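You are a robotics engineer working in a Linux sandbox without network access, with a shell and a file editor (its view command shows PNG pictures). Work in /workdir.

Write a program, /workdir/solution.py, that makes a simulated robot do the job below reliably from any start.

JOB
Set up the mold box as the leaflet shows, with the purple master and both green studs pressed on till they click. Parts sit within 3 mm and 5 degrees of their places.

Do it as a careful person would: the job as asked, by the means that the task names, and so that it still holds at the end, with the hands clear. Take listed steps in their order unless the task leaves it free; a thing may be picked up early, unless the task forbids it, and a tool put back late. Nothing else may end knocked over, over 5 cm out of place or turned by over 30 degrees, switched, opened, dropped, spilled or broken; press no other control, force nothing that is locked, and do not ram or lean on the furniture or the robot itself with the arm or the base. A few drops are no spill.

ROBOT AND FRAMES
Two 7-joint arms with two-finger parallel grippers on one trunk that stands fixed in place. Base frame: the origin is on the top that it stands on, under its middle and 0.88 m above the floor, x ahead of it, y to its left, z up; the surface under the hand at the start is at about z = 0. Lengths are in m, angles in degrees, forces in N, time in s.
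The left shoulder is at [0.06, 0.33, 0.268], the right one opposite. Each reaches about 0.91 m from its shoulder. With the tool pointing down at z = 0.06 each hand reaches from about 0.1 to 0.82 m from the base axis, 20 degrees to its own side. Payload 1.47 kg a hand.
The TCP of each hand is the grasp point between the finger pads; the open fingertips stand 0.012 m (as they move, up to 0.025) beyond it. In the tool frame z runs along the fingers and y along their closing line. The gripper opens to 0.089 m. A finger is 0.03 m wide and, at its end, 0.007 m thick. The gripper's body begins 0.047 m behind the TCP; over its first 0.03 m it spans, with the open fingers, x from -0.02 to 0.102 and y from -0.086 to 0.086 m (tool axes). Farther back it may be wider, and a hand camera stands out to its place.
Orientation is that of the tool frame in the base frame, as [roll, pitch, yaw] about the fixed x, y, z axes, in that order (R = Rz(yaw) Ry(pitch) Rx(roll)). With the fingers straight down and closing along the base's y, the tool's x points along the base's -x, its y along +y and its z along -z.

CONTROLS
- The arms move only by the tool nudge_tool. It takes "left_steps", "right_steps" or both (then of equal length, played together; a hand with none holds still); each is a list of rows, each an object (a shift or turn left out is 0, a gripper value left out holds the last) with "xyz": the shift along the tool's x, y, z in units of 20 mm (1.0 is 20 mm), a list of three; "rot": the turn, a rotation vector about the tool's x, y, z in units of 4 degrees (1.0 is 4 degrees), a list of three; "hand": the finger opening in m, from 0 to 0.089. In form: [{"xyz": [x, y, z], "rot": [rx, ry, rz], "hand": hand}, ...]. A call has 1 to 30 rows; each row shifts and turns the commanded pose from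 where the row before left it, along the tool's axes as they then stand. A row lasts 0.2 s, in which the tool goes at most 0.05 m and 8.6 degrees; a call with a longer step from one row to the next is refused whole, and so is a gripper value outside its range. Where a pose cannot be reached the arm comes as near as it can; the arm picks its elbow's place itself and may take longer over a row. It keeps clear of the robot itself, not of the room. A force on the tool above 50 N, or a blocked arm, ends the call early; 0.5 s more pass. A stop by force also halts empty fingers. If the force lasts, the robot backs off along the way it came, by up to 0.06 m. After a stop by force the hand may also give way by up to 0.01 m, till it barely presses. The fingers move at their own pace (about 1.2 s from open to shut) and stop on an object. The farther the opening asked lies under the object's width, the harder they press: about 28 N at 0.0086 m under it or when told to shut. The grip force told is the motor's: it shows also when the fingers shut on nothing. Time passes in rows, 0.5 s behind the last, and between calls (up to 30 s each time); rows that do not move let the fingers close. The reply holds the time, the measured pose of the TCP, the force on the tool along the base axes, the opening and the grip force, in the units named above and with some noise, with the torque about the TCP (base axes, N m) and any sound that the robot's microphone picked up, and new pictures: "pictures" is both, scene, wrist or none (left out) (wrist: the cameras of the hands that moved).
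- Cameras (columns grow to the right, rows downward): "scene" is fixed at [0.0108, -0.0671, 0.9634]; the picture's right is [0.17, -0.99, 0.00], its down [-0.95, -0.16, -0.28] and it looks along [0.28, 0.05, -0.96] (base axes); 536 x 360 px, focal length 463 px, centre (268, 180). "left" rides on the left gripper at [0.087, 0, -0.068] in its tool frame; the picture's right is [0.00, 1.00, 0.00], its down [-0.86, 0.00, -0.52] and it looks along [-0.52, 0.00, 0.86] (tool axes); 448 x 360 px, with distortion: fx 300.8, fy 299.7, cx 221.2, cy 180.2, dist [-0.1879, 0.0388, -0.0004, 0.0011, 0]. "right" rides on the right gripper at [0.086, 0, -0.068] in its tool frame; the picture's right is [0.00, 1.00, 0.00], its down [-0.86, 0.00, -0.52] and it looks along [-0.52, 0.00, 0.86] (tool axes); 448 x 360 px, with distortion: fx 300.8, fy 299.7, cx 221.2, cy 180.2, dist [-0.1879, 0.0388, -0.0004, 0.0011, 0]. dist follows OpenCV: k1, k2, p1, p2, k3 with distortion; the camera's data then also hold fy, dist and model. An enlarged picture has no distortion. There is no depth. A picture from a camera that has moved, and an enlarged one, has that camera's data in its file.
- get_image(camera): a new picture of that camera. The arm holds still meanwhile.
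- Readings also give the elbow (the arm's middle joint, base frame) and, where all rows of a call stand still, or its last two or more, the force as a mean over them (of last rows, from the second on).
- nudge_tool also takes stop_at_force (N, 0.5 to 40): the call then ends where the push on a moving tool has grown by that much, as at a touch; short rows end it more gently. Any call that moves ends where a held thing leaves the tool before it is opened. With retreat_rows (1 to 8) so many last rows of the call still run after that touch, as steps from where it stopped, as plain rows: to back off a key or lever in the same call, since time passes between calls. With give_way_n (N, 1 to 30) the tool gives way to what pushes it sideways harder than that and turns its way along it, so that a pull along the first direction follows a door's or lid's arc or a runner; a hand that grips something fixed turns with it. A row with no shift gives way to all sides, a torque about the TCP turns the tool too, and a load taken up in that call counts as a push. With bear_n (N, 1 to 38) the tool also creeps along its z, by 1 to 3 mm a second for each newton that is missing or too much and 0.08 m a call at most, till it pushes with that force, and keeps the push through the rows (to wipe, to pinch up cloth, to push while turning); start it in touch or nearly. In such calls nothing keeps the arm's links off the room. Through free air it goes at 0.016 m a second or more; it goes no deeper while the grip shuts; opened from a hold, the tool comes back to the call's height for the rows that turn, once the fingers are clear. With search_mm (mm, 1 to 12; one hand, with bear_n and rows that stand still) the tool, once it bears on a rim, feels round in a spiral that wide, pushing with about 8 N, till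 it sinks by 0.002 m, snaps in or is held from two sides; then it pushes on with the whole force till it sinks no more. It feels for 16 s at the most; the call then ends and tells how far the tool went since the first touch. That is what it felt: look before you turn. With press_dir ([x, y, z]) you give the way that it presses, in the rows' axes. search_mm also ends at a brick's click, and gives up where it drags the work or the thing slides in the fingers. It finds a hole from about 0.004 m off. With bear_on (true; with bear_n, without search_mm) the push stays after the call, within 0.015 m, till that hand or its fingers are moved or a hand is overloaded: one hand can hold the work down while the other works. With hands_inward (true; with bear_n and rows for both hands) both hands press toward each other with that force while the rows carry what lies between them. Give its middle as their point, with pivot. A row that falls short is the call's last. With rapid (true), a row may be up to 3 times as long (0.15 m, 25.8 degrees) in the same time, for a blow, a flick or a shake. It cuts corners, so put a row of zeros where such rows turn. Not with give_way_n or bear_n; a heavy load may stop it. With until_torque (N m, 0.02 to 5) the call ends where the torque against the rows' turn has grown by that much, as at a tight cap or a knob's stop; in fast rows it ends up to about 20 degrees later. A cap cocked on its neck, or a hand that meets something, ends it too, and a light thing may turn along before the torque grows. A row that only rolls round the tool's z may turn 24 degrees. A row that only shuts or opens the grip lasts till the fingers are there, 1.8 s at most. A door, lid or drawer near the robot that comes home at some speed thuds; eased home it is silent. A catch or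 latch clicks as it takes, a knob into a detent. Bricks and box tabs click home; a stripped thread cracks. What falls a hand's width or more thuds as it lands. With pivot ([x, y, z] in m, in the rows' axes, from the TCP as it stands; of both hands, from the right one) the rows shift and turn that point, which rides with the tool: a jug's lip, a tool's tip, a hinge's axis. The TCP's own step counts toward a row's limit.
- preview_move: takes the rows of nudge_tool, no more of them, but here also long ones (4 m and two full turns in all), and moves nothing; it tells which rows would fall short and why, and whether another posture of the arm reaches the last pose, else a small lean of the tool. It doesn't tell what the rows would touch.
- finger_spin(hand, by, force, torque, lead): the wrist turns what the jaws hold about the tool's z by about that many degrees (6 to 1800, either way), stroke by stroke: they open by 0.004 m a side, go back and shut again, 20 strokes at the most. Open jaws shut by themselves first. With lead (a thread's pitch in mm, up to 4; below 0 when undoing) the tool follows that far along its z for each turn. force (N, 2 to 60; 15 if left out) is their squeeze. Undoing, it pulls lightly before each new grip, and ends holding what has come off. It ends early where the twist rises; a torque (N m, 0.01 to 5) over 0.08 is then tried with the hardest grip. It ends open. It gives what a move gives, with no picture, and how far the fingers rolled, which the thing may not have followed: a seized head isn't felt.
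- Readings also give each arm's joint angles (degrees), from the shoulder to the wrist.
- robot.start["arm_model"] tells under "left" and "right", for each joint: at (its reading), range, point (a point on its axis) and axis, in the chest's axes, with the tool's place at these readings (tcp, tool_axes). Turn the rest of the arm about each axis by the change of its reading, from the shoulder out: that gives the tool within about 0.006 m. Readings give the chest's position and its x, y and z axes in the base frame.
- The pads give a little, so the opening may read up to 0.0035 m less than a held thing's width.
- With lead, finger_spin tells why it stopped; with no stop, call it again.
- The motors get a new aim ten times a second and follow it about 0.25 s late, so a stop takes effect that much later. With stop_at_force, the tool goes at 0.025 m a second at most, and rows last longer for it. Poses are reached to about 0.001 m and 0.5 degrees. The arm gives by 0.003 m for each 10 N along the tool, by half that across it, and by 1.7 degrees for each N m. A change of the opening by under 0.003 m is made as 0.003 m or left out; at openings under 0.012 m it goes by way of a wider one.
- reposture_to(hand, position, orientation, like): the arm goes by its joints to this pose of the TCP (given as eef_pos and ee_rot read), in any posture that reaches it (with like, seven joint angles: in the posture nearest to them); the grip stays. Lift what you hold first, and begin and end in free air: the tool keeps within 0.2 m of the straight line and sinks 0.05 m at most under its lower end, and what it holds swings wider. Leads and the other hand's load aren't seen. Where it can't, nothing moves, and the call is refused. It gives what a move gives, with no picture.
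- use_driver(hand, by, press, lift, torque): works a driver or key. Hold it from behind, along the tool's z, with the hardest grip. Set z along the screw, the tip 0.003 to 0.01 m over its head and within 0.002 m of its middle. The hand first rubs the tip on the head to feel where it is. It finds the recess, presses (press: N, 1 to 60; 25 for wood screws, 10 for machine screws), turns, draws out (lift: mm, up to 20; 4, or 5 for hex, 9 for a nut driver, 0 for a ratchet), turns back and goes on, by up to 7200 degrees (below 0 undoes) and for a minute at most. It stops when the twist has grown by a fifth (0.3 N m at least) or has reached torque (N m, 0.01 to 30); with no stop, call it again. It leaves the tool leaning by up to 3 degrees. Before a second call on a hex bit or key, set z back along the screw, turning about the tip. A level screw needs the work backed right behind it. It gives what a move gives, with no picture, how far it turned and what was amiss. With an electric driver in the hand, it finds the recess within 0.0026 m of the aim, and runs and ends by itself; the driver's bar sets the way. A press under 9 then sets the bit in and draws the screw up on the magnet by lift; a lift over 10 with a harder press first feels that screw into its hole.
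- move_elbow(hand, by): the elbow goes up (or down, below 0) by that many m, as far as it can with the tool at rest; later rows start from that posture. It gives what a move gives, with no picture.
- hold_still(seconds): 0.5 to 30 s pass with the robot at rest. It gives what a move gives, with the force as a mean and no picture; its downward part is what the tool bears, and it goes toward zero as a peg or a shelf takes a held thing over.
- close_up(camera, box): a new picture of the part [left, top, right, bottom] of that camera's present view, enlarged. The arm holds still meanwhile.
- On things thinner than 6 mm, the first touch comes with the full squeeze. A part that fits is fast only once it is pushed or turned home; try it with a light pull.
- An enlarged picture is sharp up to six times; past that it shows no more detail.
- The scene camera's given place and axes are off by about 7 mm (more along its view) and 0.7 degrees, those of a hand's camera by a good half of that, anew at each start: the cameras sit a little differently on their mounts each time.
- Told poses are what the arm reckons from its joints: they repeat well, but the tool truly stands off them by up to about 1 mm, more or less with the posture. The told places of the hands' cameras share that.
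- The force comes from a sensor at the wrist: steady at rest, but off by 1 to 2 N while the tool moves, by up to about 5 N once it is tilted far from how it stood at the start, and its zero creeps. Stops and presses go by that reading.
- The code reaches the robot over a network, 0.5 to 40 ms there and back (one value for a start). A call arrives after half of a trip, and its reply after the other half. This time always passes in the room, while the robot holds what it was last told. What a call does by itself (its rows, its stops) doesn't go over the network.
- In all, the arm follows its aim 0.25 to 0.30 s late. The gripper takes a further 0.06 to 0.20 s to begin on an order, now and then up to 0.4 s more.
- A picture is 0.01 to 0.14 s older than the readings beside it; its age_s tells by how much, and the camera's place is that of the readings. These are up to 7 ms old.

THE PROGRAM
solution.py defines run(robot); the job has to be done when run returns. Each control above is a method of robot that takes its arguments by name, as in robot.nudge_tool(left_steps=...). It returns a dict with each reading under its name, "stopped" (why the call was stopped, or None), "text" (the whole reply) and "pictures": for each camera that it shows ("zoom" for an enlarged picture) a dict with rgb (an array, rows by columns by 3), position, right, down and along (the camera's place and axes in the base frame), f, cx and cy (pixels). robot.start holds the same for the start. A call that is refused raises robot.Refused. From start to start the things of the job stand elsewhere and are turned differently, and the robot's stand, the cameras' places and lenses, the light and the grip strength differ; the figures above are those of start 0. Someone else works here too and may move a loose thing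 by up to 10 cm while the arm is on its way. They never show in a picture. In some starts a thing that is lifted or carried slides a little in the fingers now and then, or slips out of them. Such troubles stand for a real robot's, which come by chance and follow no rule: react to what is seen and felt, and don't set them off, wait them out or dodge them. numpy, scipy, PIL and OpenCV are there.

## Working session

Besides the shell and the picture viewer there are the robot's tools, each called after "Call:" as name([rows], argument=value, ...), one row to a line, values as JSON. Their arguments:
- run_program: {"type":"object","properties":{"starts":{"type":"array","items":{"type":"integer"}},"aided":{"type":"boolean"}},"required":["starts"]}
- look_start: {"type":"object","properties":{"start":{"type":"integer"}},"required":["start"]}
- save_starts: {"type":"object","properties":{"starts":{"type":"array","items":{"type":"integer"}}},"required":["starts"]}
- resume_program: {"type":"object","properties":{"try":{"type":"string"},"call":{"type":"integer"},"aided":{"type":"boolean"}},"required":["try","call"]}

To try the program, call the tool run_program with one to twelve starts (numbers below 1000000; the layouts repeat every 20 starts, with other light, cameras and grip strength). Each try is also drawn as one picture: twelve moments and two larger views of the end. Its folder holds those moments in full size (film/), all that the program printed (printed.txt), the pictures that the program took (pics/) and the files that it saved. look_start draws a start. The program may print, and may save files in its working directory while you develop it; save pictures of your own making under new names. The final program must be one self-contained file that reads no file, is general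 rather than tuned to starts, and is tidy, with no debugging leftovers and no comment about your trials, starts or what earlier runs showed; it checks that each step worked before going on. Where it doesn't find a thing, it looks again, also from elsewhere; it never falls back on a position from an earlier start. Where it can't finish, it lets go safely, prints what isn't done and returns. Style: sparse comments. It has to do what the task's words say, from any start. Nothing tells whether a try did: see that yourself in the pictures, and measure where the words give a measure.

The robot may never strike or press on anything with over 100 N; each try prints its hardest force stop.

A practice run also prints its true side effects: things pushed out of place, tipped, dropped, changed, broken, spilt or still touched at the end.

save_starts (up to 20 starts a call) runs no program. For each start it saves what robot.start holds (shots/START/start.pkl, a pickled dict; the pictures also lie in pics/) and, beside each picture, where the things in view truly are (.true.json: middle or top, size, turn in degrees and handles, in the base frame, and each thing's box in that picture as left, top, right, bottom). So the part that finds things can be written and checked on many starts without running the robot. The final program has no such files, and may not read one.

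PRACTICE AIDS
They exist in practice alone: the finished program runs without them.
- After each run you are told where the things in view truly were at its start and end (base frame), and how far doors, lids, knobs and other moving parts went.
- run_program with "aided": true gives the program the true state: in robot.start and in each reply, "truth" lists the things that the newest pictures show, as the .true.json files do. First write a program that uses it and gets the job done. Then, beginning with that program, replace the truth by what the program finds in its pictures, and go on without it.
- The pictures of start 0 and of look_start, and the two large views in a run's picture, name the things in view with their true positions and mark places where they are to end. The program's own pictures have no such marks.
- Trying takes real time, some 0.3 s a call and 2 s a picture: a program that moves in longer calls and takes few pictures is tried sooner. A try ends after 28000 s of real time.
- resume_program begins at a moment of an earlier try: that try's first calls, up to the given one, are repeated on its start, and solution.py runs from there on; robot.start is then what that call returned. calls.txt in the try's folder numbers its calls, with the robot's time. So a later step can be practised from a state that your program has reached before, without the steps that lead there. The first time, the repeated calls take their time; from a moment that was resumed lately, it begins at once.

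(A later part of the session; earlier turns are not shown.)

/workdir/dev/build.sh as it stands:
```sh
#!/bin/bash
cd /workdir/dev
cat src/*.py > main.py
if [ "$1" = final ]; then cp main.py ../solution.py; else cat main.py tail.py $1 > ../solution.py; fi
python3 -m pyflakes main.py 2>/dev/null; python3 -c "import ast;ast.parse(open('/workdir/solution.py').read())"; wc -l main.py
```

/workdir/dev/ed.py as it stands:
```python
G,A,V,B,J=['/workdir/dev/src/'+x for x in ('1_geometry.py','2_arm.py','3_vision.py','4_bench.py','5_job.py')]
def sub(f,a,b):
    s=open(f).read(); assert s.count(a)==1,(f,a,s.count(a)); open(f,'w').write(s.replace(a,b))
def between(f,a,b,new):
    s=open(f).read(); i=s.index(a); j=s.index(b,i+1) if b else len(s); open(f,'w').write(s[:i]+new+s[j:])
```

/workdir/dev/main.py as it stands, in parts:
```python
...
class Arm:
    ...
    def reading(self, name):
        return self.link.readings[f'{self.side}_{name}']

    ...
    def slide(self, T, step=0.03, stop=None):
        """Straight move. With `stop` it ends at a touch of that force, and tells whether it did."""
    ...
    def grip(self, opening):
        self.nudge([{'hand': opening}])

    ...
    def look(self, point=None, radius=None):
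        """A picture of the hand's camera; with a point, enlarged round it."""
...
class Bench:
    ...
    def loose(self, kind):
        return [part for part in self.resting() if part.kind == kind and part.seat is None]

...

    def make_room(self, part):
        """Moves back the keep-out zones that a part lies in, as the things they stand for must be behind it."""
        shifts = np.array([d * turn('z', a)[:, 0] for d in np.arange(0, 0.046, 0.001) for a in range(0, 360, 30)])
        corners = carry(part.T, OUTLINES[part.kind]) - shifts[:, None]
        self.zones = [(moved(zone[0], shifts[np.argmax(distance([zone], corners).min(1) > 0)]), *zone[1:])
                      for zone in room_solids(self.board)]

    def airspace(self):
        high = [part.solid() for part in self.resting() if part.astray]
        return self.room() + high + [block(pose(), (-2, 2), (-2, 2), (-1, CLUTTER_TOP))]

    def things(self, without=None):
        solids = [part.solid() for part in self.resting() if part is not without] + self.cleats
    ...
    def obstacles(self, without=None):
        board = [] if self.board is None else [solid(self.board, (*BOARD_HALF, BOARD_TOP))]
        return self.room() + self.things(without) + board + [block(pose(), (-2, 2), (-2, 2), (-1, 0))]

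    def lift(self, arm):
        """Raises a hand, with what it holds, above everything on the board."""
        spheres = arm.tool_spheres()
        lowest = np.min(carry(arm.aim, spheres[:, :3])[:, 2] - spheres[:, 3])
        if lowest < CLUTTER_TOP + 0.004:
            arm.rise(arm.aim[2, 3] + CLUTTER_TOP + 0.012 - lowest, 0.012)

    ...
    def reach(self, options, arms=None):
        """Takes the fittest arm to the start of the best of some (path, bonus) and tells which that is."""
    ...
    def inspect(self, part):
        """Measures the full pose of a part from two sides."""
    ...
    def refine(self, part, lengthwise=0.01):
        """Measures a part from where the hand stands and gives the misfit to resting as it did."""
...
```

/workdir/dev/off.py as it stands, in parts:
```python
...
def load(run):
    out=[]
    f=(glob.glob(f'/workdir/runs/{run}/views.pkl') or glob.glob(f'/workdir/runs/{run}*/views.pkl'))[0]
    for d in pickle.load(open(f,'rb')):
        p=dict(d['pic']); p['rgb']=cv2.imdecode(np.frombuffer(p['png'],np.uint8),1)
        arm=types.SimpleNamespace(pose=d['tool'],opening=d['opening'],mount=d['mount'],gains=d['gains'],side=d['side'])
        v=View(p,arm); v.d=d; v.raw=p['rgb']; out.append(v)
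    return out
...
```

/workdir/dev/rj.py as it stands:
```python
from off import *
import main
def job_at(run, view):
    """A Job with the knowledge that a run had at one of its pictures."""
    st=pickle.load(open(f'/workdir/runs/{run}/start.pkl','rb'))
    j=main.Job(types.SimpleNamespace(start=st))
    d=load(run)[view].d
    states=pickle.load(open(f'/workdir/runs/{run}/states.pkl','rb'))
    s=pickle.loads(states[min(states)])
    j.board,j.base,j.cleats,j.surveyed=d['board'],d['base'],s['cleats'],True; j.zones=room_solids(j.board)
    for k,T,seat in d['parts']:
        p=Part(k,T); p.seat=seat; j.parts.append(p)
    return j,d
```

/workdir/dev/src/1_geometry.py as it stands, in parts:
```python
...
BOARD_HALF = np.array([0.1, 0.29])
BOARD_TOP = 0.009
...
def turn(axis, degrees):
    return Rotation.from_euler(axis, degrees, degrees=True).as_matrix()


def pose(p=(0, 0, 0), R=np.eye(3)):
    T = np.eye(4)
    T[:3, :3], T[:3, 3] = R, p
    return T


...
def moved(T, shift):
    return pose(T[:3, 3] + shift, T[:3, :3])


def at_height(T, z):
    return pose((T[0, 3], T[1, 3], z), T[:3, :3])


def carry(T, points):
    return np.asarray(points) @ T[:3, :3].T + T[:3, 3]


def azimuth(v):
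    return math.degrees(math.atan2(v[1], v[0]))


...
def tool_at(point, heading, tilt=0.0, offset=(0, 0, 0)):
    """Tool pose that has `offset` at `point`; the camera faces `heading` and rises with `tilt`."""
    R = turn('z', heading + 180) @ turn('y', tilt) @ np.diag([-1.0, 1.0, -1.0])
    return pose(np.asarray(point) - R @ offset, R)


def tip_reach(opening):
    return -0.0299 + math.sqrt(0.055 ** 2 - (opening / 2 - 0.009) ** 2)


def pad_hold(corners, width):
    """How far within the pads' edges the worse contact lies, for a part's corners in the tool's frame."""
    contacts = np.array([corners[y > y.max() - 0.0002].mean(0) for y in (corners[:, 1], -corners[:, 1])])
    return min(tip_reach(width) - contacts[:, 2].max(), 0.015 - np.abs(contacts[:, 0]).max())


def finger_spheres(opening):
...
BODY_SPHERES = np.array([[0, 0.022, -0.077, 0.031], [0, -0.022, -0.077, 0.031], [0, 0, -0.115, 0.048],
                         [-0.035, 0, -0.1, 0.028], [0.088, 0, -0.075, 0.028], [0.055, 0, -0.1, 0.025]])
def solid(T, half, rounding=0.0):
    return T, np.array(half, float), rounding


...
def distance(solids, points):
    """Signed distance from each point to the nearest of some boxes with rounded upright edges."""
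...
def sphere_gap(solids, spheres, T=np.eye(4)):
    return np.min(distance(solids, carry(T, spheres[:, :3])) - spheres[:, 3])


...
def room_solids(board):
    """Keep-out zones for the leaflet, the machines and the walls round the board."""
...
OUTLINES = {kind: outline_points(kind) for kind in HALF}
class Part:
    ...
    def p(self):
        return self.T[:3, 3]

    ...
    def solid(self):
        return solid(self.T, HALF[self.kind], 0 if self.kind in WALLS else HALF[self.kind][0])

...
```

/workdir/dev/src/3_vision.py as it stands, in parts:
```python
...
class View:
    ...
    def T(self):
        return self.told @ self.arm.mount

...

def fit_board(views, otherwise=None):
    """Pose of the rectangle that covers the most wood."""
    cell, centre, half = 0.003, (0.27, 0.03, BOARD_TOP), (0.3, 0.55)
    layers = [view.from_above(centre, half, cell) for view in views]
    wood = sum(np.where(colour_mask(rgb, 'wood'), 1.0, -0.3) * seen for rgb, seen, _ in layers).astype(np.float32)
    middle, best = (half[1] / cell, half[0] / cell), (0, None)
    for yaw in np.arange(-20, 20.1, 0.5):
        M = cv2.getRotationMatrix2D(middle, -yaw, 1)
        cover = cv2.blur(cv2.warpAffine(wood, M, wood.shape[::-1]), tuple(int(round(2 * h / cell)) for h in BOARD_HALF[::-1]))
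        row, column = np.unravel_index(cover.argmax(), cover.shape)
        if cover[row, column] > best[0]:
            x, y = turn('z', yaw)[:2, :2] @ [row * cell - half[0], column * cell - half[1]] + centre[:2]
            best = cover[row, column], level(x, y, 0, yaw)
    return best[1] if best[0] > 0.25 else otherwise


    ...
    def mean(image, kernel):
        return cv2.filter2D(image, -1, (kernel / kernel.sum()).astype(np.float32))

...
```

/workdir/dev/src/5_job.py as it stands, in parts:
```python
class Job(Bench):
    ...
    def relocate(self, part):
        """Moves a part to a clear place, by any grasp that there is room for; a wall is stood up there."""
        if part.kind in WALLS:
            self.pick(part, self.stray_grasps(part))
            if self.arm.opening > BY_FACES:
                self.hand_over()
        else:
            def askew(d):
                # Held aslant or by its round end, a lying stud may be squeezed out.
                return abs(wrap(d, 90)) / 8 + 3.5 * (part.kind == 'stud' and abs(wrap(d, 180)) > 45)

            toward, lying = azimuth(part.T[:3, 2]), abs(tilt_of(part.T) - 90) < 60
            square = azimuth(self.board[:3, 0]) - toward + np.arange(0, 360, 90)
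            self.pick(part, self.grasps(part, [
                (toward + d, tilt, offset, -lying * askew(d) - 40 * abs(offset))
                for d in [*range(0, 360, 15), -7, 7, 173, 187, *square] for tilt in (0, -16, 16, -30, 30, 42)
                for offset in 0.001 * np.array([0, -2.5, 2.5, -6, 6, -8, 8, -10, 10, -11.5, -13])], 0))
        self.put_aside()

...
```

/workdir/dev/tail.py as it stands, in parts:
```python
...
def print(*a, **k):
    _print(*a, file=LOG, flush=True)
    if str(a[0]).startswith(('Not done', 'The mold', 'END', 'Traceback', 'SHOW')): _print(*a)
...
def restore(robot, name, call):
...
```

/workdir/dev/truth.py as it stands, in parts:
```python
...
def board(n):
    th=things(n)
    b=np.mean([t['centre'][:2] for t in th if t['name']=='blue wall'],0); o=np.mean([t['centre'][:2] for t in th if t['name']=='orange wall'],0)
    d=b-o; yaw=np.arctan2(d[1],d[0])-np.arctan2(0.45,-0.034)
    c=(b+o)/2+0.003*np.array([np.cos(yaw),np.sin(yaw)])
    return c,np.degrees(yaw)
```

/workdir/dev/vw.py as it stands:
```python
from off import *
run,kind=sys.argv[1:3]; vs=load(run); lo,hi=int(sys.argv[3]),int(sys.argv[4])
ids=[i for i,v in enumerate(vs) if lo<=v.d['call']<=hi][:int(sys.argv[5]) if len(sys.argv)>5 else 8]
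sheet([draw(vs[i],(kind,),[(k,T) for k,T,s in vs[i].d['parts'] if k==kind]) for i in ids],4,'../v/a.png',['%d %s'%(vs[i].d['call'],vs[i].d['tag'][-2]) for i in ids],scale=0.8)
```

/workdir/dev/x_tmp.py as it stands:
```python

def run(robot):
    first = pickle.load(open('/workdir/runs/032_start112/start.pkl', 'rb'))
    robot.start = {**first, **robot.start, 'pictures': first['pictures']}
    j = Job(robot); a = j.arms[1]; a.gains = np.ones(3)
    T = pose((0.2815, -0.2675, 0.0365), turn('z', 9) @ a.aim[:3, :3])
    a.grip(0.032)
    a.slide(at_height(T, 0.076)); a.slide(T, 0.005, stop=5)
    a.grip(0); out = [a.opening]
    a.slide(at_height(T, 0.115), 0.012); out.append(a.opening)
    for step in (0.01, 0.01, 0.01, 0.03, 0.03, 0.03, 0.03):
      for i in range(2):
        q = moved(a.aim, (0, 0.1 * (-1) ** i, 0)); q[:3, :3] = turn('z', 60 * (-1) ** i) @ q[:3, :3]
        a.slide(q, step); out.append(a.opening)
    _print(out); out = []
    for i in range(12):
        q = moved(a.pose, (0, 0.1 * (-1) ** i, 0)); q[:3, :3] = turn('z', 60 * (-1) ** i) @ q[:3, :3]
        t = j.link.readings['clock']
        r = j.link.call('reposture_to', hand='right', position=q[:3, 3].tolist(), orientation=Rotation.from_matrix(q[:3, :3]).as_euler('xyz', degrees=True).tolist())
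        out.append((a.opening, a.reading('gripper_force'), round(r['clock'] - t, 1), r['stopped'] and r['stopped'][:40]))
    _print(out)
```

View /workdir/v/a.png

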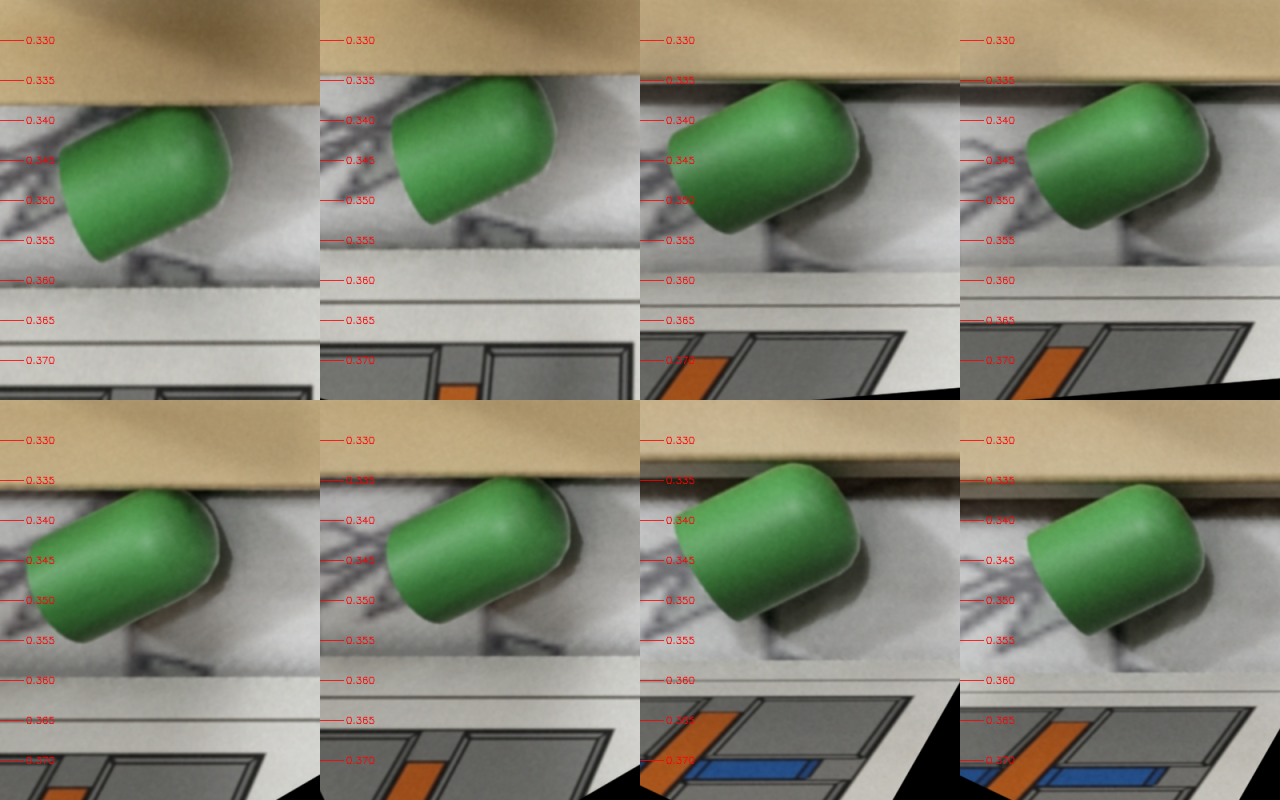

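```bash
cd /workdir/dev; python3 - <<'E'
from ed import *
between(V,"def fit_board(views","    layers = [view",'''def fit_board(views, otherwise=None, cell=0.003):
    """Pose of the rectangle that covers the most wood."""
    centre, half = (0.27, 0.03, BOARD_TOP), (0.3, 0.55)
''')
sub(V,"tuple(int(round(2 * h / cell)) for h in BOARD_HALF[::-1])","tuple(2 * round(h / cell) + 1 for h in BOARD_HALF[::-1])")
E
./build.sh; cat > t26.py <<'E'
from off import *
import json,time,re
for run in ['036_start%d'%n for n in (112,116,117,118,119,124,125,126)]+['031_start%d'%n for n in (100,101,102,103,107,108)]+['032_start%d'%n for n in (110,111,113,114,115)]:
    n=int(run.split('start')[1])%20
    t=[x for f in glob.glob('/workdir/shots/%d/pics/*.true.json'%n) for x in json.load(open(f))['things']]
    w=np.array(sorted({tuple(x['centre'][:2]) for x in t if x['name'].endswith(' wall')}))
    yaw=[x['yaw'] for x in t if x['name']=='blue wall'][0]
    true=w.mean(0)+turn('z',yaw)[:2,:2]@(0.003,0) if len(w)==4 else None
    vs=load(run); mounts={v.d['side']:v.d['mount'] for v in vs}
    for v in vs: v.arm.mount=mounts[v.d['side']]
    a=[v for v in vs if 'find_board' in v.d['tag']]; b=[v for v in vs if 'find_parts' in v.d['tag']]
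    out=[]
    for views,cell in ((a,0.003),(a,0.001),(a+b,0.001)):
        t0=time.time(); T=fit_board(views,None,cell); out.append('%s %.1f'%(((T[:2,3]-true)*1000).round(1) if true is not None else T[:2,3],azimuth(T[:3,0])))
    print(run,yaw,' | '.join(out),'%.1fs'%(time.time()-t0))
E
python3 t26.py
```

```text
1714 main.py
036_start112 5.0 [ 1.  -2.9] 4.5 | [ 1.  -1.9] 4.5 | [ 1.5 -1.1] 5.0 0.7s
036_start116 0.0 [ 2. -1.] 0.0 | [ 1. -1.] 0.0 | [ 1. -2.] 0.0 0.5s
036_start117 -2.0 [1.9 1. ] -2.0 | [0.9 0. ] -2.0 | [0.9 0. ] -2.0 0.6s
036_start118 0.0 [ 0. -0.] 0.0 | [0. 1.] 0.0 | [ 1. -0.] 0.0 0.6s
036_start119 0.0 [2. 1.] 0.0 | [ 1. -0.] 0.0 | [ 1. -1.] 0.0 0.5s
036_start124 0.0 [ 2. -3.] 0.0 | [ 1. -0.] 0.0 | [ 1. -1.] 0.0 0.6s
036_start125 0.0 [0. 2.] 0.0 | [ 1. -0.] 0.0 | [ 1. -0.] 0.0 0.5s
036_start126 -1.0 [1.8 0. ] -1.0 | [1. 0.] -0.5 | [ 1. -1.] -0.5 0.6s
031_start100 -2.0 [-0.  0.] -1.5 | [1. 0.] -1.5 | [ 0.9 -1. ] -1.5 0.6s
031_start101 -2.0 [1. 3.] -2.0 | [0.9 1. ] -2.0 | [1.2 0.9] -1.5 0.6s
031_start102 0.0 [ 0. -3.] 0.0 | [ 0. -1.] 0.0 | [ 1. -1.] 0.0 0.7s
031_start103 2.0 [0.9 1. ] 2.0 | [ 1. -0.] 2.0 | [ 2. -1.] 2.0 0.6s
031_start107 0.0 [ 0. -3.] 0.0 | [ 1. -2.] 0.0 | [ 1. -2.] 0.0 0.6s
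031_start108 0.0 [0.4 3.1] 0.5 | [1.4 1.1] 0.5 | [ 1.4 -0.9] 0.5 0.5s
032_start110 -2.0 [1.4 2.4] -2.0 | [1.4 1.4] -2.0 | [ 1.3 -0.6] -2.0 0.7s
032_start111 -2.0 [-0.   2.7] -2.5 | [0.3 0.6] -2.0 | [ 0.3 -0.4] -2.0 0.6s
032_start113 3.0 [1.6 1.7] 2.5 | [ 1.7 -0.3] 2.5 | [ 0.7 -1.4] 2.5 0.6s
032_start114 -1.0 [2.9 0.9] -0.5 | [ 2.9 -0.1] -0.5 | [ 2.9 -1.1] -0.5 0.4s
032_start115 -1.0 [1.5 0.4] -1.5 | [2.5 0.4] -1.5 | [ 2.3 -0.6] -1.0 0.6s
```

```bash
cd /workdir/dev; python3 - <<'E'
from ed import *
between(V,"def fit_board(views","    layers = [view",'''def fit_board(views, otherwise=None):
    """Pose of the rectangle that covers the most wood."""
    cell, centre, half = 0.001, (0.27, 0.03, BOARD_TOP), (0.3, 0.55)
''')
between(B,"    def make_room(self, part):","    def airspace(self):",'''    def make_room(self, part):
        """Moves back the board and the keep-out zones where a part lies in them, as the real things must be behind it."""
        def cleared(T, *shape, most=0.045):
            shifts = np.array([d * turn('z', a)[:, 0] for d in np.arange(0, most, 0.0005) for a in range(0, 360, 30)])
            corners = carry(part.T, OUTLINES[part.kind]) - shifts[:, None]
            return moved(T, shifts[np.argmax(distance([(T, *shape)], corners).min(1) > 0)]), *shape

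        if part.bottom < 0.002:
            self.board = cleared(*solid(self.board, (*BOARD_HALF, BOARD_TOP)), most=0.003)[0]
        self.zones = [cleared(*zone) for zone in room_solids(self.board)]

''')
sub(J,'''for tilt in (0, -16, 16, -30, 30, 42)
                for offset in 0.001 * np.array([0, -2.5, 2.5, -6, 6, -8, 8, -10, 10, -11.5, -13])], 0))''','''for tilt in (0, -16, 16, -30, 30, 40)
                for offset in np.arange(-0.018, 0.0121, 0.0015)], 0))''')
E
./build.sh; python3 t19.py
```

```text
1718 main.py
032_start112 [ 0.0266 -0.2223  0.016 ] az -20 n 12 t 1.9
   -5.1 head 85 d 105 tilt 0 w 0.0199 o 0.026 hold 4.5 [1.3 1.2]
   -5.2 head 95 d 114 tilt 0 w 0.0205 o 0.039 hold 4.4 [1.1 1.2]
   -6.4 head 100 d 120 tilt 0 w 0.0208 o 0.032 hold 4.5 [1.1 1.2]
031_start104 [ 0.0929 -0.1381  0.016 ] az 36 n 115 t 1.4
   1.5 head -144 d -180 tilt 0 w 0.0140 o 0.032 hold 4.4 [1.5 1.4]
   0.7 head -151 d 173 tilt 0 w 0.0155 o 0.033 hold 4.4 [1.5 1.3]
   0.7 head -137 d -173 tilt 0 w 0.0155 o 0.033 hold 4.4 [1.5 1.3]
031_start105 [-0.0076  0.1662  0.016 ] az -42 n 41 t 1.8
   -3.1 head 108 d 150 tilt 0 w 0.0193 o 0.030 hold 4.5 [0.8 1.3]
   -3.1 head -72 d -30 tilt 0 w 0.0193 o 0.030 hold 4.5 [0.9 1.3]
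   -3.6 head 138 d -180 tilt 0 w 0.0140 o 0.020 hold 1.5 [1.  1.4]
031_start106 [0.086  0.1781 0.016 ] az 147 n 25 t 1.9
   -2.4 head 177 d 30 tilt 0 w 0.0193 o 0.037 hold 4.5 [1.3 1.2]
   -2.7 head 180 d 33 tilt 0 w 0.0196 o 0.038 hold 4.5 [1.3 1.2]
   -4.1 head -168 d 45 tilt 0 w 0.0206 o 0.039 hold 4.5 [1.3 1.2]
030_start44 [ 0.0232 -0.1632  0.016 ] az -147 n 60 t 1.7
   -2.8 head -147 d 0 tilt 40 w 0.0140 o 0.020 hold 3.2 [ 1.6 -inf]
   -2.9 head -147 d 0 tilt 30 w 0.0140 o 0.020 hold 2.0 [1.6 0.9]
   -3.2 head 33 d -180 tilt -30 w 0.0140 o 0.020 hold 3.5 [-inf -inf]
036_start119 [ 0.1086 -0.1555  0.007 ] az 116 n 0 t 1.8
036_start116 [-0.0075  0.3014  0.007 ] az 76 n 14 t 1.7
   -0.2 head -104 d 180 tilt 0 w 0.0140 o 0.020 hold 3.1 [-inf -inf]
   -3.0 head -90 d -166 tilt 0 w 0.0168 o 0.023 hold 1.9 [-inf -inf]
   -3.0 head 90 d 14 tilt 0 w 0.0168 o 0.023 hold 1.9 [-inf -inf]
031_start106 [0.1342 0.076  0.007 ] az 57 n 3 t 1.8
   -7.4 head -168 d 135 tilt 0 w 0.0206 o 0.027 hold 1.5 [1.5 1.4]
   -7.4 head 180 d 122 tilt 0 w 0.0208 o 0.032 hold 3.6 [1.4 1.3]
   -7.8 head 177 d 120 tilt 0 w 0.0208 o 0.039 hold 1.5 [1.5 1.4]
029_start49 [0.1202 0.1311 0.007 ] az 168 n 0 t 1.7
029_start49 [0.1087 0.1711 0.007 ] az 89 n 0 t 1.8
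036_start119 [ 0.1093 -0.1547  0.007 ] az 0 n 0 t 1.9
036_start119 [ 0.108 -0.154  0.007] az 45 n 0 t 1.9
036_start119 [ 0.108 -0.154  0.007] az 90 n 0 t 2.0
036_start119 [ 0.1093 -0.1547  0.007 ] az 135 n 0 t 1.9
036_start119 [ 0.1093 -0.1547  0.007 ] az 180 n 0 t 1.9
```

```bash
cd /workdir/dev; cat > t27.py <<'E'
from rj import *
vs=load('036_start119'); j,d=job_at('036_start119',max(i for i,v in enumerate(vs) if v.d['call']<=175))
part=min(j.loose('stud'),key=lambda q:np.linalg.norm(q.p[:2]-d['tool'][:2,3])); j.make_room(part); print(j.board[:3,3],part.p)
corners=carry(part.T,OUTLINES['stud']); S=j.obstacles(part)
for tilt in (30,40):
  for offset in np.arange(-0.018,-0.009,0.0015):
    width=np.ptp(corners[:,1]); T=tool_at(part.p,0,tilt,(offset,0,tip_reach(width)))
    corner=min(carry(T,(x,0,tip_reach(width)))[2] for x in (-0.015,0.015)); T=moved(T,(0,0,part.bottom+max(0.0025-part.p[2],0.002-corner)))
    sp=np.vstack([BODY_SPHERES,finger_spheres(width+0.006)])
    g=[sphere_gap([s],sp,T) for s in S]; o=np.argsort(g)[:3]
    print(tilt,'%.4f'%offset,'hold %.1f'%(1000*pad_hold(carry(np.linalg.inv(T),corners),width)),[(int(i),round(g[i]*1000,1),sp[np.argmin(distance([S[i]],carry(T,sp[:,:3]))-sp[:,3])].round(3).tolist()) for i in o[:2]])
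E
python3 t27.py
```

```text
[0.2348 0.0423 0.    ] [ 0.3434 -0.1133  0.007 ]
30 -0.0180 hold -2.8 [(6, np.float64(-4.4), [0.014, -0.014, 0.024, 0.001]), (16, np.float64(0.7), [-0.007, 0.037, -0.036, 0.013])]
30 -0.0165 hold -1.3 [(6, np.float64(-3.7), [0.014, 0.014, 0.024, 0.001]), (16, np.float64(-0.6), [-0.007, 0.037, -0.036, 0.013])]
30 -0.0150 hold 0.2 [(6, np.float64(-2.9), [0.014, -0.014, 0.024, 0.001]), (16, np.float64(-1.9), [-0.007, 0.037, -0.036, 0.013])]
30 -0.0135 hold 1.6 [(16, np.float64(-3.2), [-0.007, 0.037, -0.036, 0.013]), (6, np.float64(-2.0), [0.014, -0.014, 0.024, 0.001])]
30 -0.0120 hold 2.7 [(16, np.float64(-4.5), [-0.007, 0.037, -0.036, 0.013]), (6, np.float64(-0.9), [0.014, -0.014, 0.024, 0.001])]
30 -0.0105 hold 2.5 [(16, np.float64(-5.7), [-0.007, 0.037, -0.036, 0.013]), (6, np.float64(0.3), [0.014, -0.014, 0.024, 0.001])]
40 -0.0180 hold -2.0 [(16, np.float64(-8.9), [-0.007, 0.037, -0.036, 0.013]), (6, np.float64(0.7), [0.014, 0.014, 0.024, 0.001])]
40 -0.0165 hold -0.5 [(16, np.float64(-9.9), [-0.007, 0.037, -0.036, 0.013]), (6, np.float64(1.2), [0.014, 0.014, 0.024, 0.001])]
40 -0.0150 hold 1.0 [(16, np.float64(-10.8), [-0.007, 0.037, -0.036, 0.013]), (6, np.float64(1.8), [0.014, 0.014, 0.024, 0.001])]
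40 -0.0135 hold 2.2 [(16, np.float64(-11.4), [-0.007, 0.037, -0.036, 0.013]), (30, np.float64(1.3), [-0.01, 0.018, 0.014, 0.005])]
40 -0.0120 hold 2.5 [(16, np.float64(-11.4), [-0.007, 0.037, -0.036, 0.013]), (30, np.float64(0.6), [-0.01, 0.018, 0.014, 0.005])]
40 -0.0105 hold 1.7 [(16, np.float64(-11.4), [-0.007, 0.037, -0.036, 0.013]), (30, np.float64(0.1), [-0.01, 0.018, 0.014, 0.005])]
```

```bash
cd /workdir/dev; cat > x_gap.py <<'E'

def _run(robot):
    job = restore(robot, '036_start119', 163)
    part, = job.loose('stud'); job.inspect(part)
    for n, (dz, heading) in enumerate(TRIALS):
        T = tool_at((*part.p[:2], BOARD_TOP + dz + tip_reach(0.02)), heading)
        job.reach([([at_height(T, 0.125), T], 0)], job.arms[1:]); arm = job.arm
        arm.grip(0.032); job.refine(part)
        T = tool_at((*part.p[:2], BOARD_TOP + dz + tip_reach(0.02)), heading)
        arm.slide(moved(T, (0, 0, 0.02)), 0.01); t = arm.slide(T, 0.002, stop=3)
        z0 = arm.pose[2, 3]; arm.grip(0)
        print('SHOW az %.0f touch' % azimuth(part.T[:3, 2]), t, 'tip z %.4f' % (z0 - tip_reach(0.02)), 'after %.4f' % (arm.pose[2, 3] - z0), 'w', arm.opening, arm.reading('force'))
        arm.look(part.p, 0.03)
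        arm.slide(moved(T, (0, 0, 0.012)), 0.002); print('SHOW lifted w', arm.opening); arm.look(part.p, 0.03)
        if arm.opening > 0.005:
            arm.slide(moved(T, (0, 0, 0.09)), 0.012); arm.slide(moved(T, (0, 0.1, 0.09)), 0.02); arm.slide(moved(T, (0, 0, 0.09)), 0.02); print('SHOW carried w', arm.opening)
            arm.slide(moved(T, (0, 0, 0.01)), 0.01); arm.slide(moved(T, (0, 0, 0.001)), 0.002, stop=3)
        arm.grip(0.032); job.lift(arm); job.inspect(part)
E
echo "TRIALS=[(0.0003,180),(0.0008,180),(0.0013,180),(0.0018,180)]" | cat x_gap.py - > x_tmp.py; ./build.sh x_tmp.py; tail -5 tail.py
```

```text
1718 main.py
        _run(robot)
    except Exception:
        print(traceback.format_exc()[-900:].join(['Traceback ', '']))
    print('END calls', DEV['calls'], 'views', len(DEV['views']), 'cpu %.0f' % (time.process_time() - DEV['t0']))
    pickle.dump(DEV['views'], open('views.pkl', 'wb'))
```

Call:
resume_program(try="036_start119", call=163)

```text
start 119: the program ran to its end; ended at 299 s after 38 calls; force stops 0; side effects: none; picture: runs/037_start119/film.png
truly, at the start (base frame, m): grooved base middle [0.229, 0.046, 0.022], turned -109.0 degrees; blue wall middle [0.215, 0.295, 0.036], turned 0.0 degrees; orange wall middle [0.249, -0.155, 0.036], turned 0.0 degrees; blue wall middle [0.215, 0.235, 0.036], turned 0.0 degrees; orange wall middle [0.249, -0.215, 0.036], turned 0.0 degrees; paperweight master middle [0.191, -0.104, 0.023], turned 111.0 degrees; locating stud middle [0.203, 0.212, 0.016], turned -104.0 degrees; locating stud middle [0.343, -0.113, 0.007], turned 25.0 degrees; paint shaker plug middle [0.623, 0.2, 0.24], turned -90.0 degrees; mold box leaflet middle [0.455, -0.02, 0.133], turned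 -90.0 degrees; paint shaker rubber cup middle [0.403, 0.28, 0.082], slid to -0.0 (shut 0.0, open 0.004); paint shaker middle [0.403, 0.28, 0.035], turned -90.0 degrees; paint shaker cord middle [0.577, 0.217, 0.062]; mold making board middle [0.235, 0.04, 0.01], turned -90.0 degrees; ultraviolet lamp middle [0.368, -0.37, 0.048], turned -90.0 degrees; resin stirrer plug middle [0.623, 0.4, 0.24], turned -90.0 degrees
truly, at the end (base frame, m): grooved base middle [0.229, 0.046, 0.022], turned -109.0 degrees; blue wall middle [0.215, 0.295, 0.036], turned 0.0 degrees; orange wall middle [0.249, -0.155, 0.036], turned 0.0 degrees; blue wall middle [0.215, 0.235, 0.036], turned 0.0 degrees; orange wall middle [0.249, -0.215, 0.036], turned 0.0 degrees; paperweight master middle [0.229, 0.046, 0.041], turned 154.0 degrees; locating stud middle [0.214, 0.078, 0.036], turned -39.0 degrees; locating stud middle [0.345, -0.109, 0.007], turned 38.0 degrees; mold box leaflet middle [0.455, -0.02, 0.133], turned -90.0 degrees; mold making board middle [0.235, 0.04, 0.01], turned -90.0 degrees; ultraviolet lamp tray middle [0.325, -0.37, 0.019], slid to 0.0 (shut 0.0, open 0.13); ultraviolet lamp middle [0.368, -0.37, 0.048], turned -90.0 degrees; ultraviolet lamp start button middle [0.318, -0.435, 0.1], slid to -0.0 (shut 0.0, open 0.003); paint shaker middle [0.403, 0.28, 0.035], turned -90.0 degrees; paint shaker rubber cup middle [0.403, 0.28, 0.082], slid to -0.0 (shut 0.0, open 0.004); paint shaker cord middle [0.577, 0.217, 0.062]
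truly, parts that move: paint shaker rubber cup slides from 0 (shut) to 4 (open) mm: -0 at the start, -0 to -0 on the way, -0 at the end; resin stirrer head slides from 0 (shut) to 110 (open) mm: 0 at the start, 0 to 0 on the way, 0 at the end; ultraviolet lamp tray slides from 0 (shut) to 130 (open) mm: 0 at the start, 0 to 0 on the way, 0 at the end; ultraviolet lamp start button slides from 0 (shut) to 3 (open) mm: -0 at the start, -0 to -0 on the way, -0 at the end; resin stirrer paddle turns from 0 (shut) to 360 (open) degrees: 0 at the start, 0 to 0 on the way, 0 at the end; resin stirrer power switch turns from 0 (shut) to 40 (open) degrees: -0 at the start, -0 to -0 on the way, -0 at the end
SHOW az 115 touch False tip z 0.0094 after -0.0001 w 0.0192 [-0.3, -0.3, -0.4]
SHOW lifted w 0.0192
SHOW carried w 0.0192
SHOW az 114 touch False tip z 0.0100 after 0.0028 w 0.0 [-0.1, -0.1, 0.3]
Traceback Traceback (most recent call last):
  File "solution.py", line 1835, in run
    _run(robot)
    ~~~~^^^^^^^
  File "solution.py", line 1853, in _run
    arm.slide(moved(T, (0, 0, 0.012)), 0.002); print('SHOW lifted w', arm.opening); arm.look(part.p, 0.03)
    ~~~~~~~~~^^^^^^^^^^^^^^^^^^^^^^^^^^^^^^^^
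  File "solution.py", line 1768, in g
    r = f(self, *a, **k)
  File "solution.py", line 508, in slide
    raise Setback(f"the {self.side} hand was stopped: {reply['stopped']}")
<run_path>.Setback: the right hand was stopped: stopped in row 3 (right hand): the held thing left the tool; the commanded pose is now the measured one

END calls 201 views 9 cpu 3
```

```bash
cd /workdir/dev; cat > x_gap.py <<'E'

def _run(robot):
    job = restore(robot, '036_start119', 163)
    part, = job.loose('stud'); job.inspect(part)
    for n, how in enumerate(TRIALS):
        heading = 180 if how == 'd' else azimuth(part.T[:3, 2])
        opening = 0.032 if how == 'd' else 0.02
        T = tool_at((*part.p[:2], BOARD_TOP + 0.0011 + tip_reach(0.02)), heading)
        job.reach([([at_height(T, 0.125), T], 0)], job.arms[1:]); arm = job.arm
        arm.grip(opening); job.refine(part)
        T = tool_at((*part.p[:2], BOARD_TOP + 0.0011 + tip_reach(0.02)), heading, 0, (0 if how == 'd' else -0.01, 0, 0))
        arm.slide(moved(T, (0, 0, 0.02)), 0.01); t = arm.slide(T, 0.005, stop=5); t2 = arm.slide(moved(T, (0, 0, -0.004)), 0.001, stop=2)
        z0 = arm.pose[2, 3]; f0 = arm.reading('force'); arm.grip(0)
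        s = 'SHOW %s az %.0f touch %s %s tip z %.4f f %s after %.4f w %s %s' % (how, azimuth(part.T[:3, 2]), t, t2, z0 - tip_reach(0.02), f0, arm.pose[2, 3] - z0, arm.opening, arm.reading('force'))
        try:
            arm.slide(moved(T, (0, 0, 0.012)), 0.002); s += ' lifted %s' % arm.opening
            if arm.opening > 0.005:
                arm.slide(moved(T, (0, 0, 0.09)), 0.012); arm.slide(moved(T, (0, 0.1, 0.09)), 0.02); arm.slide(moved(T, (0, 0, 0.09)), 0.02); s += ' carried %s' % arm.opening
                arm.slide(moved(T, (0, 0, 0.01)), 0.01); arm.slide(moved(T, (0, 0, -0.002)), 0.002, stop=3)
        except Setback as e: s += ' LOST'
        print(s)
        arm.grip(opening); job.lift(arm); job.inspect(part)
E
echo "TRIALS='ddssd'" | cat x_gap.py - > x_tmp.py; ./build.sh x_tmp.py
```

```text
1718 main.py
```

Call:
resume_program(try="036_start119", call=163)

```text
start 119: the program ran to its end; ended at 297 s after 39 calls; force stops 1, the hardest at 50 N; side effects: none; picture: runs/038_start119/film.png
truly, at the start (base frame, m): grooved base middle [0.229, 0.046, 0.022], turned -109.0 degrees; blue wall middle [0.215, 0.295, 0.036], turned 0.0 degrees; orange wall middle [0.249, -0.155, 0.036], turned 0.0 degrees; blue wall middle [0.215, 0.235, 0.036], turned 0.0 degrees; orange wall middle [0.249, -0.215, 0.036], turned 0.0 degrees; paperweight master middle [0.191, -0.104, 0.023], turned 111.0 degrees; locating stud middle [0.203, 0.212, 0.016], turned -104.0 degrees; locating stud middle [0.343, -0.113, 0.007], turned 25.0 degrees; paint shaker plug middle [0.623, 0.2, 0.24], turned -90.0 degrees; mold box leaflet middle [0.455, -0.02, 0.133], turned -90.0 degrees; paint shaker rubber cup middle [0.403, 0.28, 0.082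], slid to -0.0 (shut 0.0, open 0.004); paint shaker middle [0.403, 0.28, 0.035], turned -90.0 degrees; paint shaker cord middle [0.577, 0.217, 0.062]; mold making board middle [0.235, 0.04, 0.01], turned -90.0 degrees; ultraviolet lamp middle [0.368, -0.37, 0.048], turned -90.0 degrees; resin stirrer plug middle [0.623, 0.4, 0.24], turned -90.0 degrees
truly, at the end (base frame, m): grooved base middle [0.229, 0.046, 0.022], turned -109.0 degrees; blue wall middle [0.215, 0.295, 0.036], turned 0.0 degrees; orange wall middle [0.249, -0.155, 0.036], turned 0.0 degrees; blue wall middle [0.215, 0.235, 0.036], turned 0.0 degrees; orange wall middle [0.249, -0.215, 0.036], turned 0.0 degrees; paperweight master middle [0.229, 0.046, 0.041], turned 154.0 degrees; locating stud middle [0.214, 0.078, 0.036], turned -39.0 degrees; locating stud middle [0.343, -0.168, 0.007], turned -3.0 degrees; mold box leaflet middle [0.455, -0.02, 0.133], turned -90.0 degrees; mold making board middle [0.235, 0.04, 0.01], turned -90.0 degrees; ultraviolet lamp middle [0.368, -0.37, 0.048], turned -90.0 degrees; ultraviolet lamp tray middle [0.325, -0.37, 0.019], slid to 0.0 (shut 0.0, open 0.13); ultraviolet lamp start button middle [0.318, -0.435, 0.1], slid to -0.0 (shut 0.0, open 0.003); paint shaker rubber cup middle [0.403, 0.28, 0.082], slid to -0.0 (shut 0.0, open 0.004); paint shaker cord middle [0.577, 0.217, 0.062]; paint shaker middle [0.403, 0.28, 0.035], turned -90.0 degrees
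truly, parts that move: paint shaker rubber cup slides from 0 (shut) to 4 (open) mm: -0 at the start, -0 to -0 on the way, -0 at the end; resin stirrer head slides from 0 (shut) to 110 (open) mm: 0 at the start, 0 to 0 on the way, 0 at the end; ultraviolet lamp tray slides from 0 (shut) to 130 (open) mm: 0 at the start, 0 to 0 on the way, 0 at the end; ultraviolet lamp start button slides from 0 (shut) to 3 (open) mm: -0 at the start, -0 to -0 on the way, -0 at the end
SHOW d az 115 touch False True tip z 0.0087 f [0.0, -0.7, -0.1] after 0.0005 w 0.0183 [-0.3, -0.1, 1.2] LOST
SHOW d az 106 touch False True tip z 0.0087 f [0.1, -0.8, 0.1] after 0.0004 w 0.0181 [-0.1, 0.5, 0.7] lifted 0.0181 LOST
Traceback Traceback (most recent call last):
  File "solution.py", line 1835, in run
    _run(robot)
    ~~~~^^^^^^^
  File "solution.py", line 1861, in _run
    arm.grip(opening); job.lift(arm); job.inspect(part)
                                      ~~~~~~~~~~~^^^^^^
  File "solution.py", line 1768, in g
    r = f(self, *a, **k)
  File "solution.py", line 1174, in inspect
    self.lose(part)
    ~~~~~~~~~^^^^^^
  File "solution.py", line 1153, in lose
    raise Setback(f'the {NAMES[part.kind]} is not where it was')
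<run_path>.Setback: the stud is not where it was

END calls 202 views 8 cpu 3
```

```bash
cd /workdir/dev; grep nudge ../runs/038_start119/moves.txt | sed -E 's/\] \[[^]]*\] \[[^]]*\] /] /' | cut -c1-170; grep nudge ../runs/037_start119/moves.txt | sed -E 's/\] \[[^]]*\] \[[^]]*\] /] /' | cut -c1-170 | head -12; python3 vw.py 037_start119 stud 163 215 8
```

```text
174 nudge_tool right [0.3434, -0.1135, 0.1246] [-0.2, 0.0, -0.2] 0.0328 (1, None) None
176 nudge_tool right [0.343, -0.1134, 0.055] [-0.1, 0.0, -0.7] 0.0328 (7, None) None
177 nudge_tool right [0.3432, -0.1132, 0.0351] [0.3, -0.3, -0.5] 0.0328 (4, 5) None
178 nudge_tool right [0.3433, -0.1131, 0.0338] [0.0, -0.7, -0.1] 0.0328 (5, 2) stopped in row 4 (right hand): the force on the tool changed
179 nudge_tool right [0.3434, -0.113, 0.0343] [-0.3, -0.1, 1.2] 0.0183 (1, None) None
180 nudge_tool right [0.3434, -0.1148, 0.04] [0.2, 0.3, 0.4] 0.0 (7, None) stopped in row 4 (right hand): the force on the tool passed 
181 nudge_tool right [0.3427, -0.1147, 0.038] [0.0, -0.1, -0.6] 0.0321 (1, None) None
182 nudge_tool right [0.3423, -0.1143, 0.1132] [0.0, -0.5, -0.3] 0.0321 (7, None) None
189 nudge_tool right [0.3451, -0.1184, 0.125] [0.0, -0.9, -0.7] 0.0321 (1, None) None
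191 nudge_tool right [0.3451, -0.1185, 0.055] [0.1, -0.6, -0.5] 0.0321 (7, None) None
192 nudge_tool right [0.3451, -0.1187, 0.0346] [0.2, 0.0, -0.2] 0.0321 (4, 5) None
193 nudge_tool right [0.3452, -0.1185, 0.0338] [0.1, -0.8, 0.1] 0.0321 (5, 2) stopped in row 4 (right hand): the force on the tool changed
194 nudge_tool right [0.3452, -0.1182, 0.0342] [-0.1, 0.5, 0.7] 0.0181 (1, None) None
195 nudge_tool right [0.3446, -0.1188, 0.047] [-0.2, -0.6, -0.5] 0.0181 (7, None) None
196 nudge_tool right [0.3445, -0.1189, 0.1247] [0.0, -0.3, -0.8] 0.0181 (7, None) None
197 nudge_tool right [0.3448, -0.0179, 0.1243] [-0.2, -0.2, -0.6] 0.0181 (5, None) None
198 nudge_tool right [0.3455, -0.0787, 0.1249] [0.0, -0.3, -0.5] 0.0 (5, None) stopped in row 4 (right hand): the held thing left the tool;
199 nudge_tool right [0.3452, -0.0789, 0.1247] [0.0, -0.3, -1.0] 0.0321 (1, None) None
174 nudge_tool right [0.3427, -0.1131, 0.1247] [-0.2, 0.0, -0.3] 0.0328 (1, None) None
176 nudge_tool right [0.3431, -0.113, 0.0547] [0.4, -0.4, -0.4] 0.0328 (8, None) None
177 nudge_tool right [0.3435, -0.1131, 0.0345] [-0.1, -0.1, -0.3] 0.0328 (10, 3) None
178 nudge_tool right [0.3435, -0.1131, 0.0344] [-0.3, -0.3, -0.4] 0.0192 (1, None) None
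180 nudge_tool right [0.3433, -0.1132, 0.0463] [-0.2, -0.3, -0.4] 0.0192 (6, None) None
182 nudge_tool right [0.3426, -0.1129, 0.1246] [-0.3, -0.7, -0.4] 0.0192 (7, None) None
183 nudge_tool right [0.3433, -0.0131, 0.1241] [-0.1, -0.7, -0.2] 0.0192 (5, None) None
184 nudge_tool right [0.3429, -0.1135, 0.1241] [-0.1, -0.1, 0.0] 0.0192 (6, None) None
185 nudge_tool right [0.343, -0.1132, 0.0438] [0.4, -0.3, -0.8] 0.0192 (8, None) None
186 nudge_tool right [0.3432, -0.1133, 0.0354] [0.7, -0.2, -0.4] 0.0192 (5, 3) None
187 nudge_tool right [0.3431, -0.1133, 0.0353] [0.2, -0.3, -0.5] 0.0321 (1, None) None
188 nudge_tool right [0.343, -0.1138, 0.1144] [0.0, -0.1, -0.7] 0.0321 (7, None) None
```

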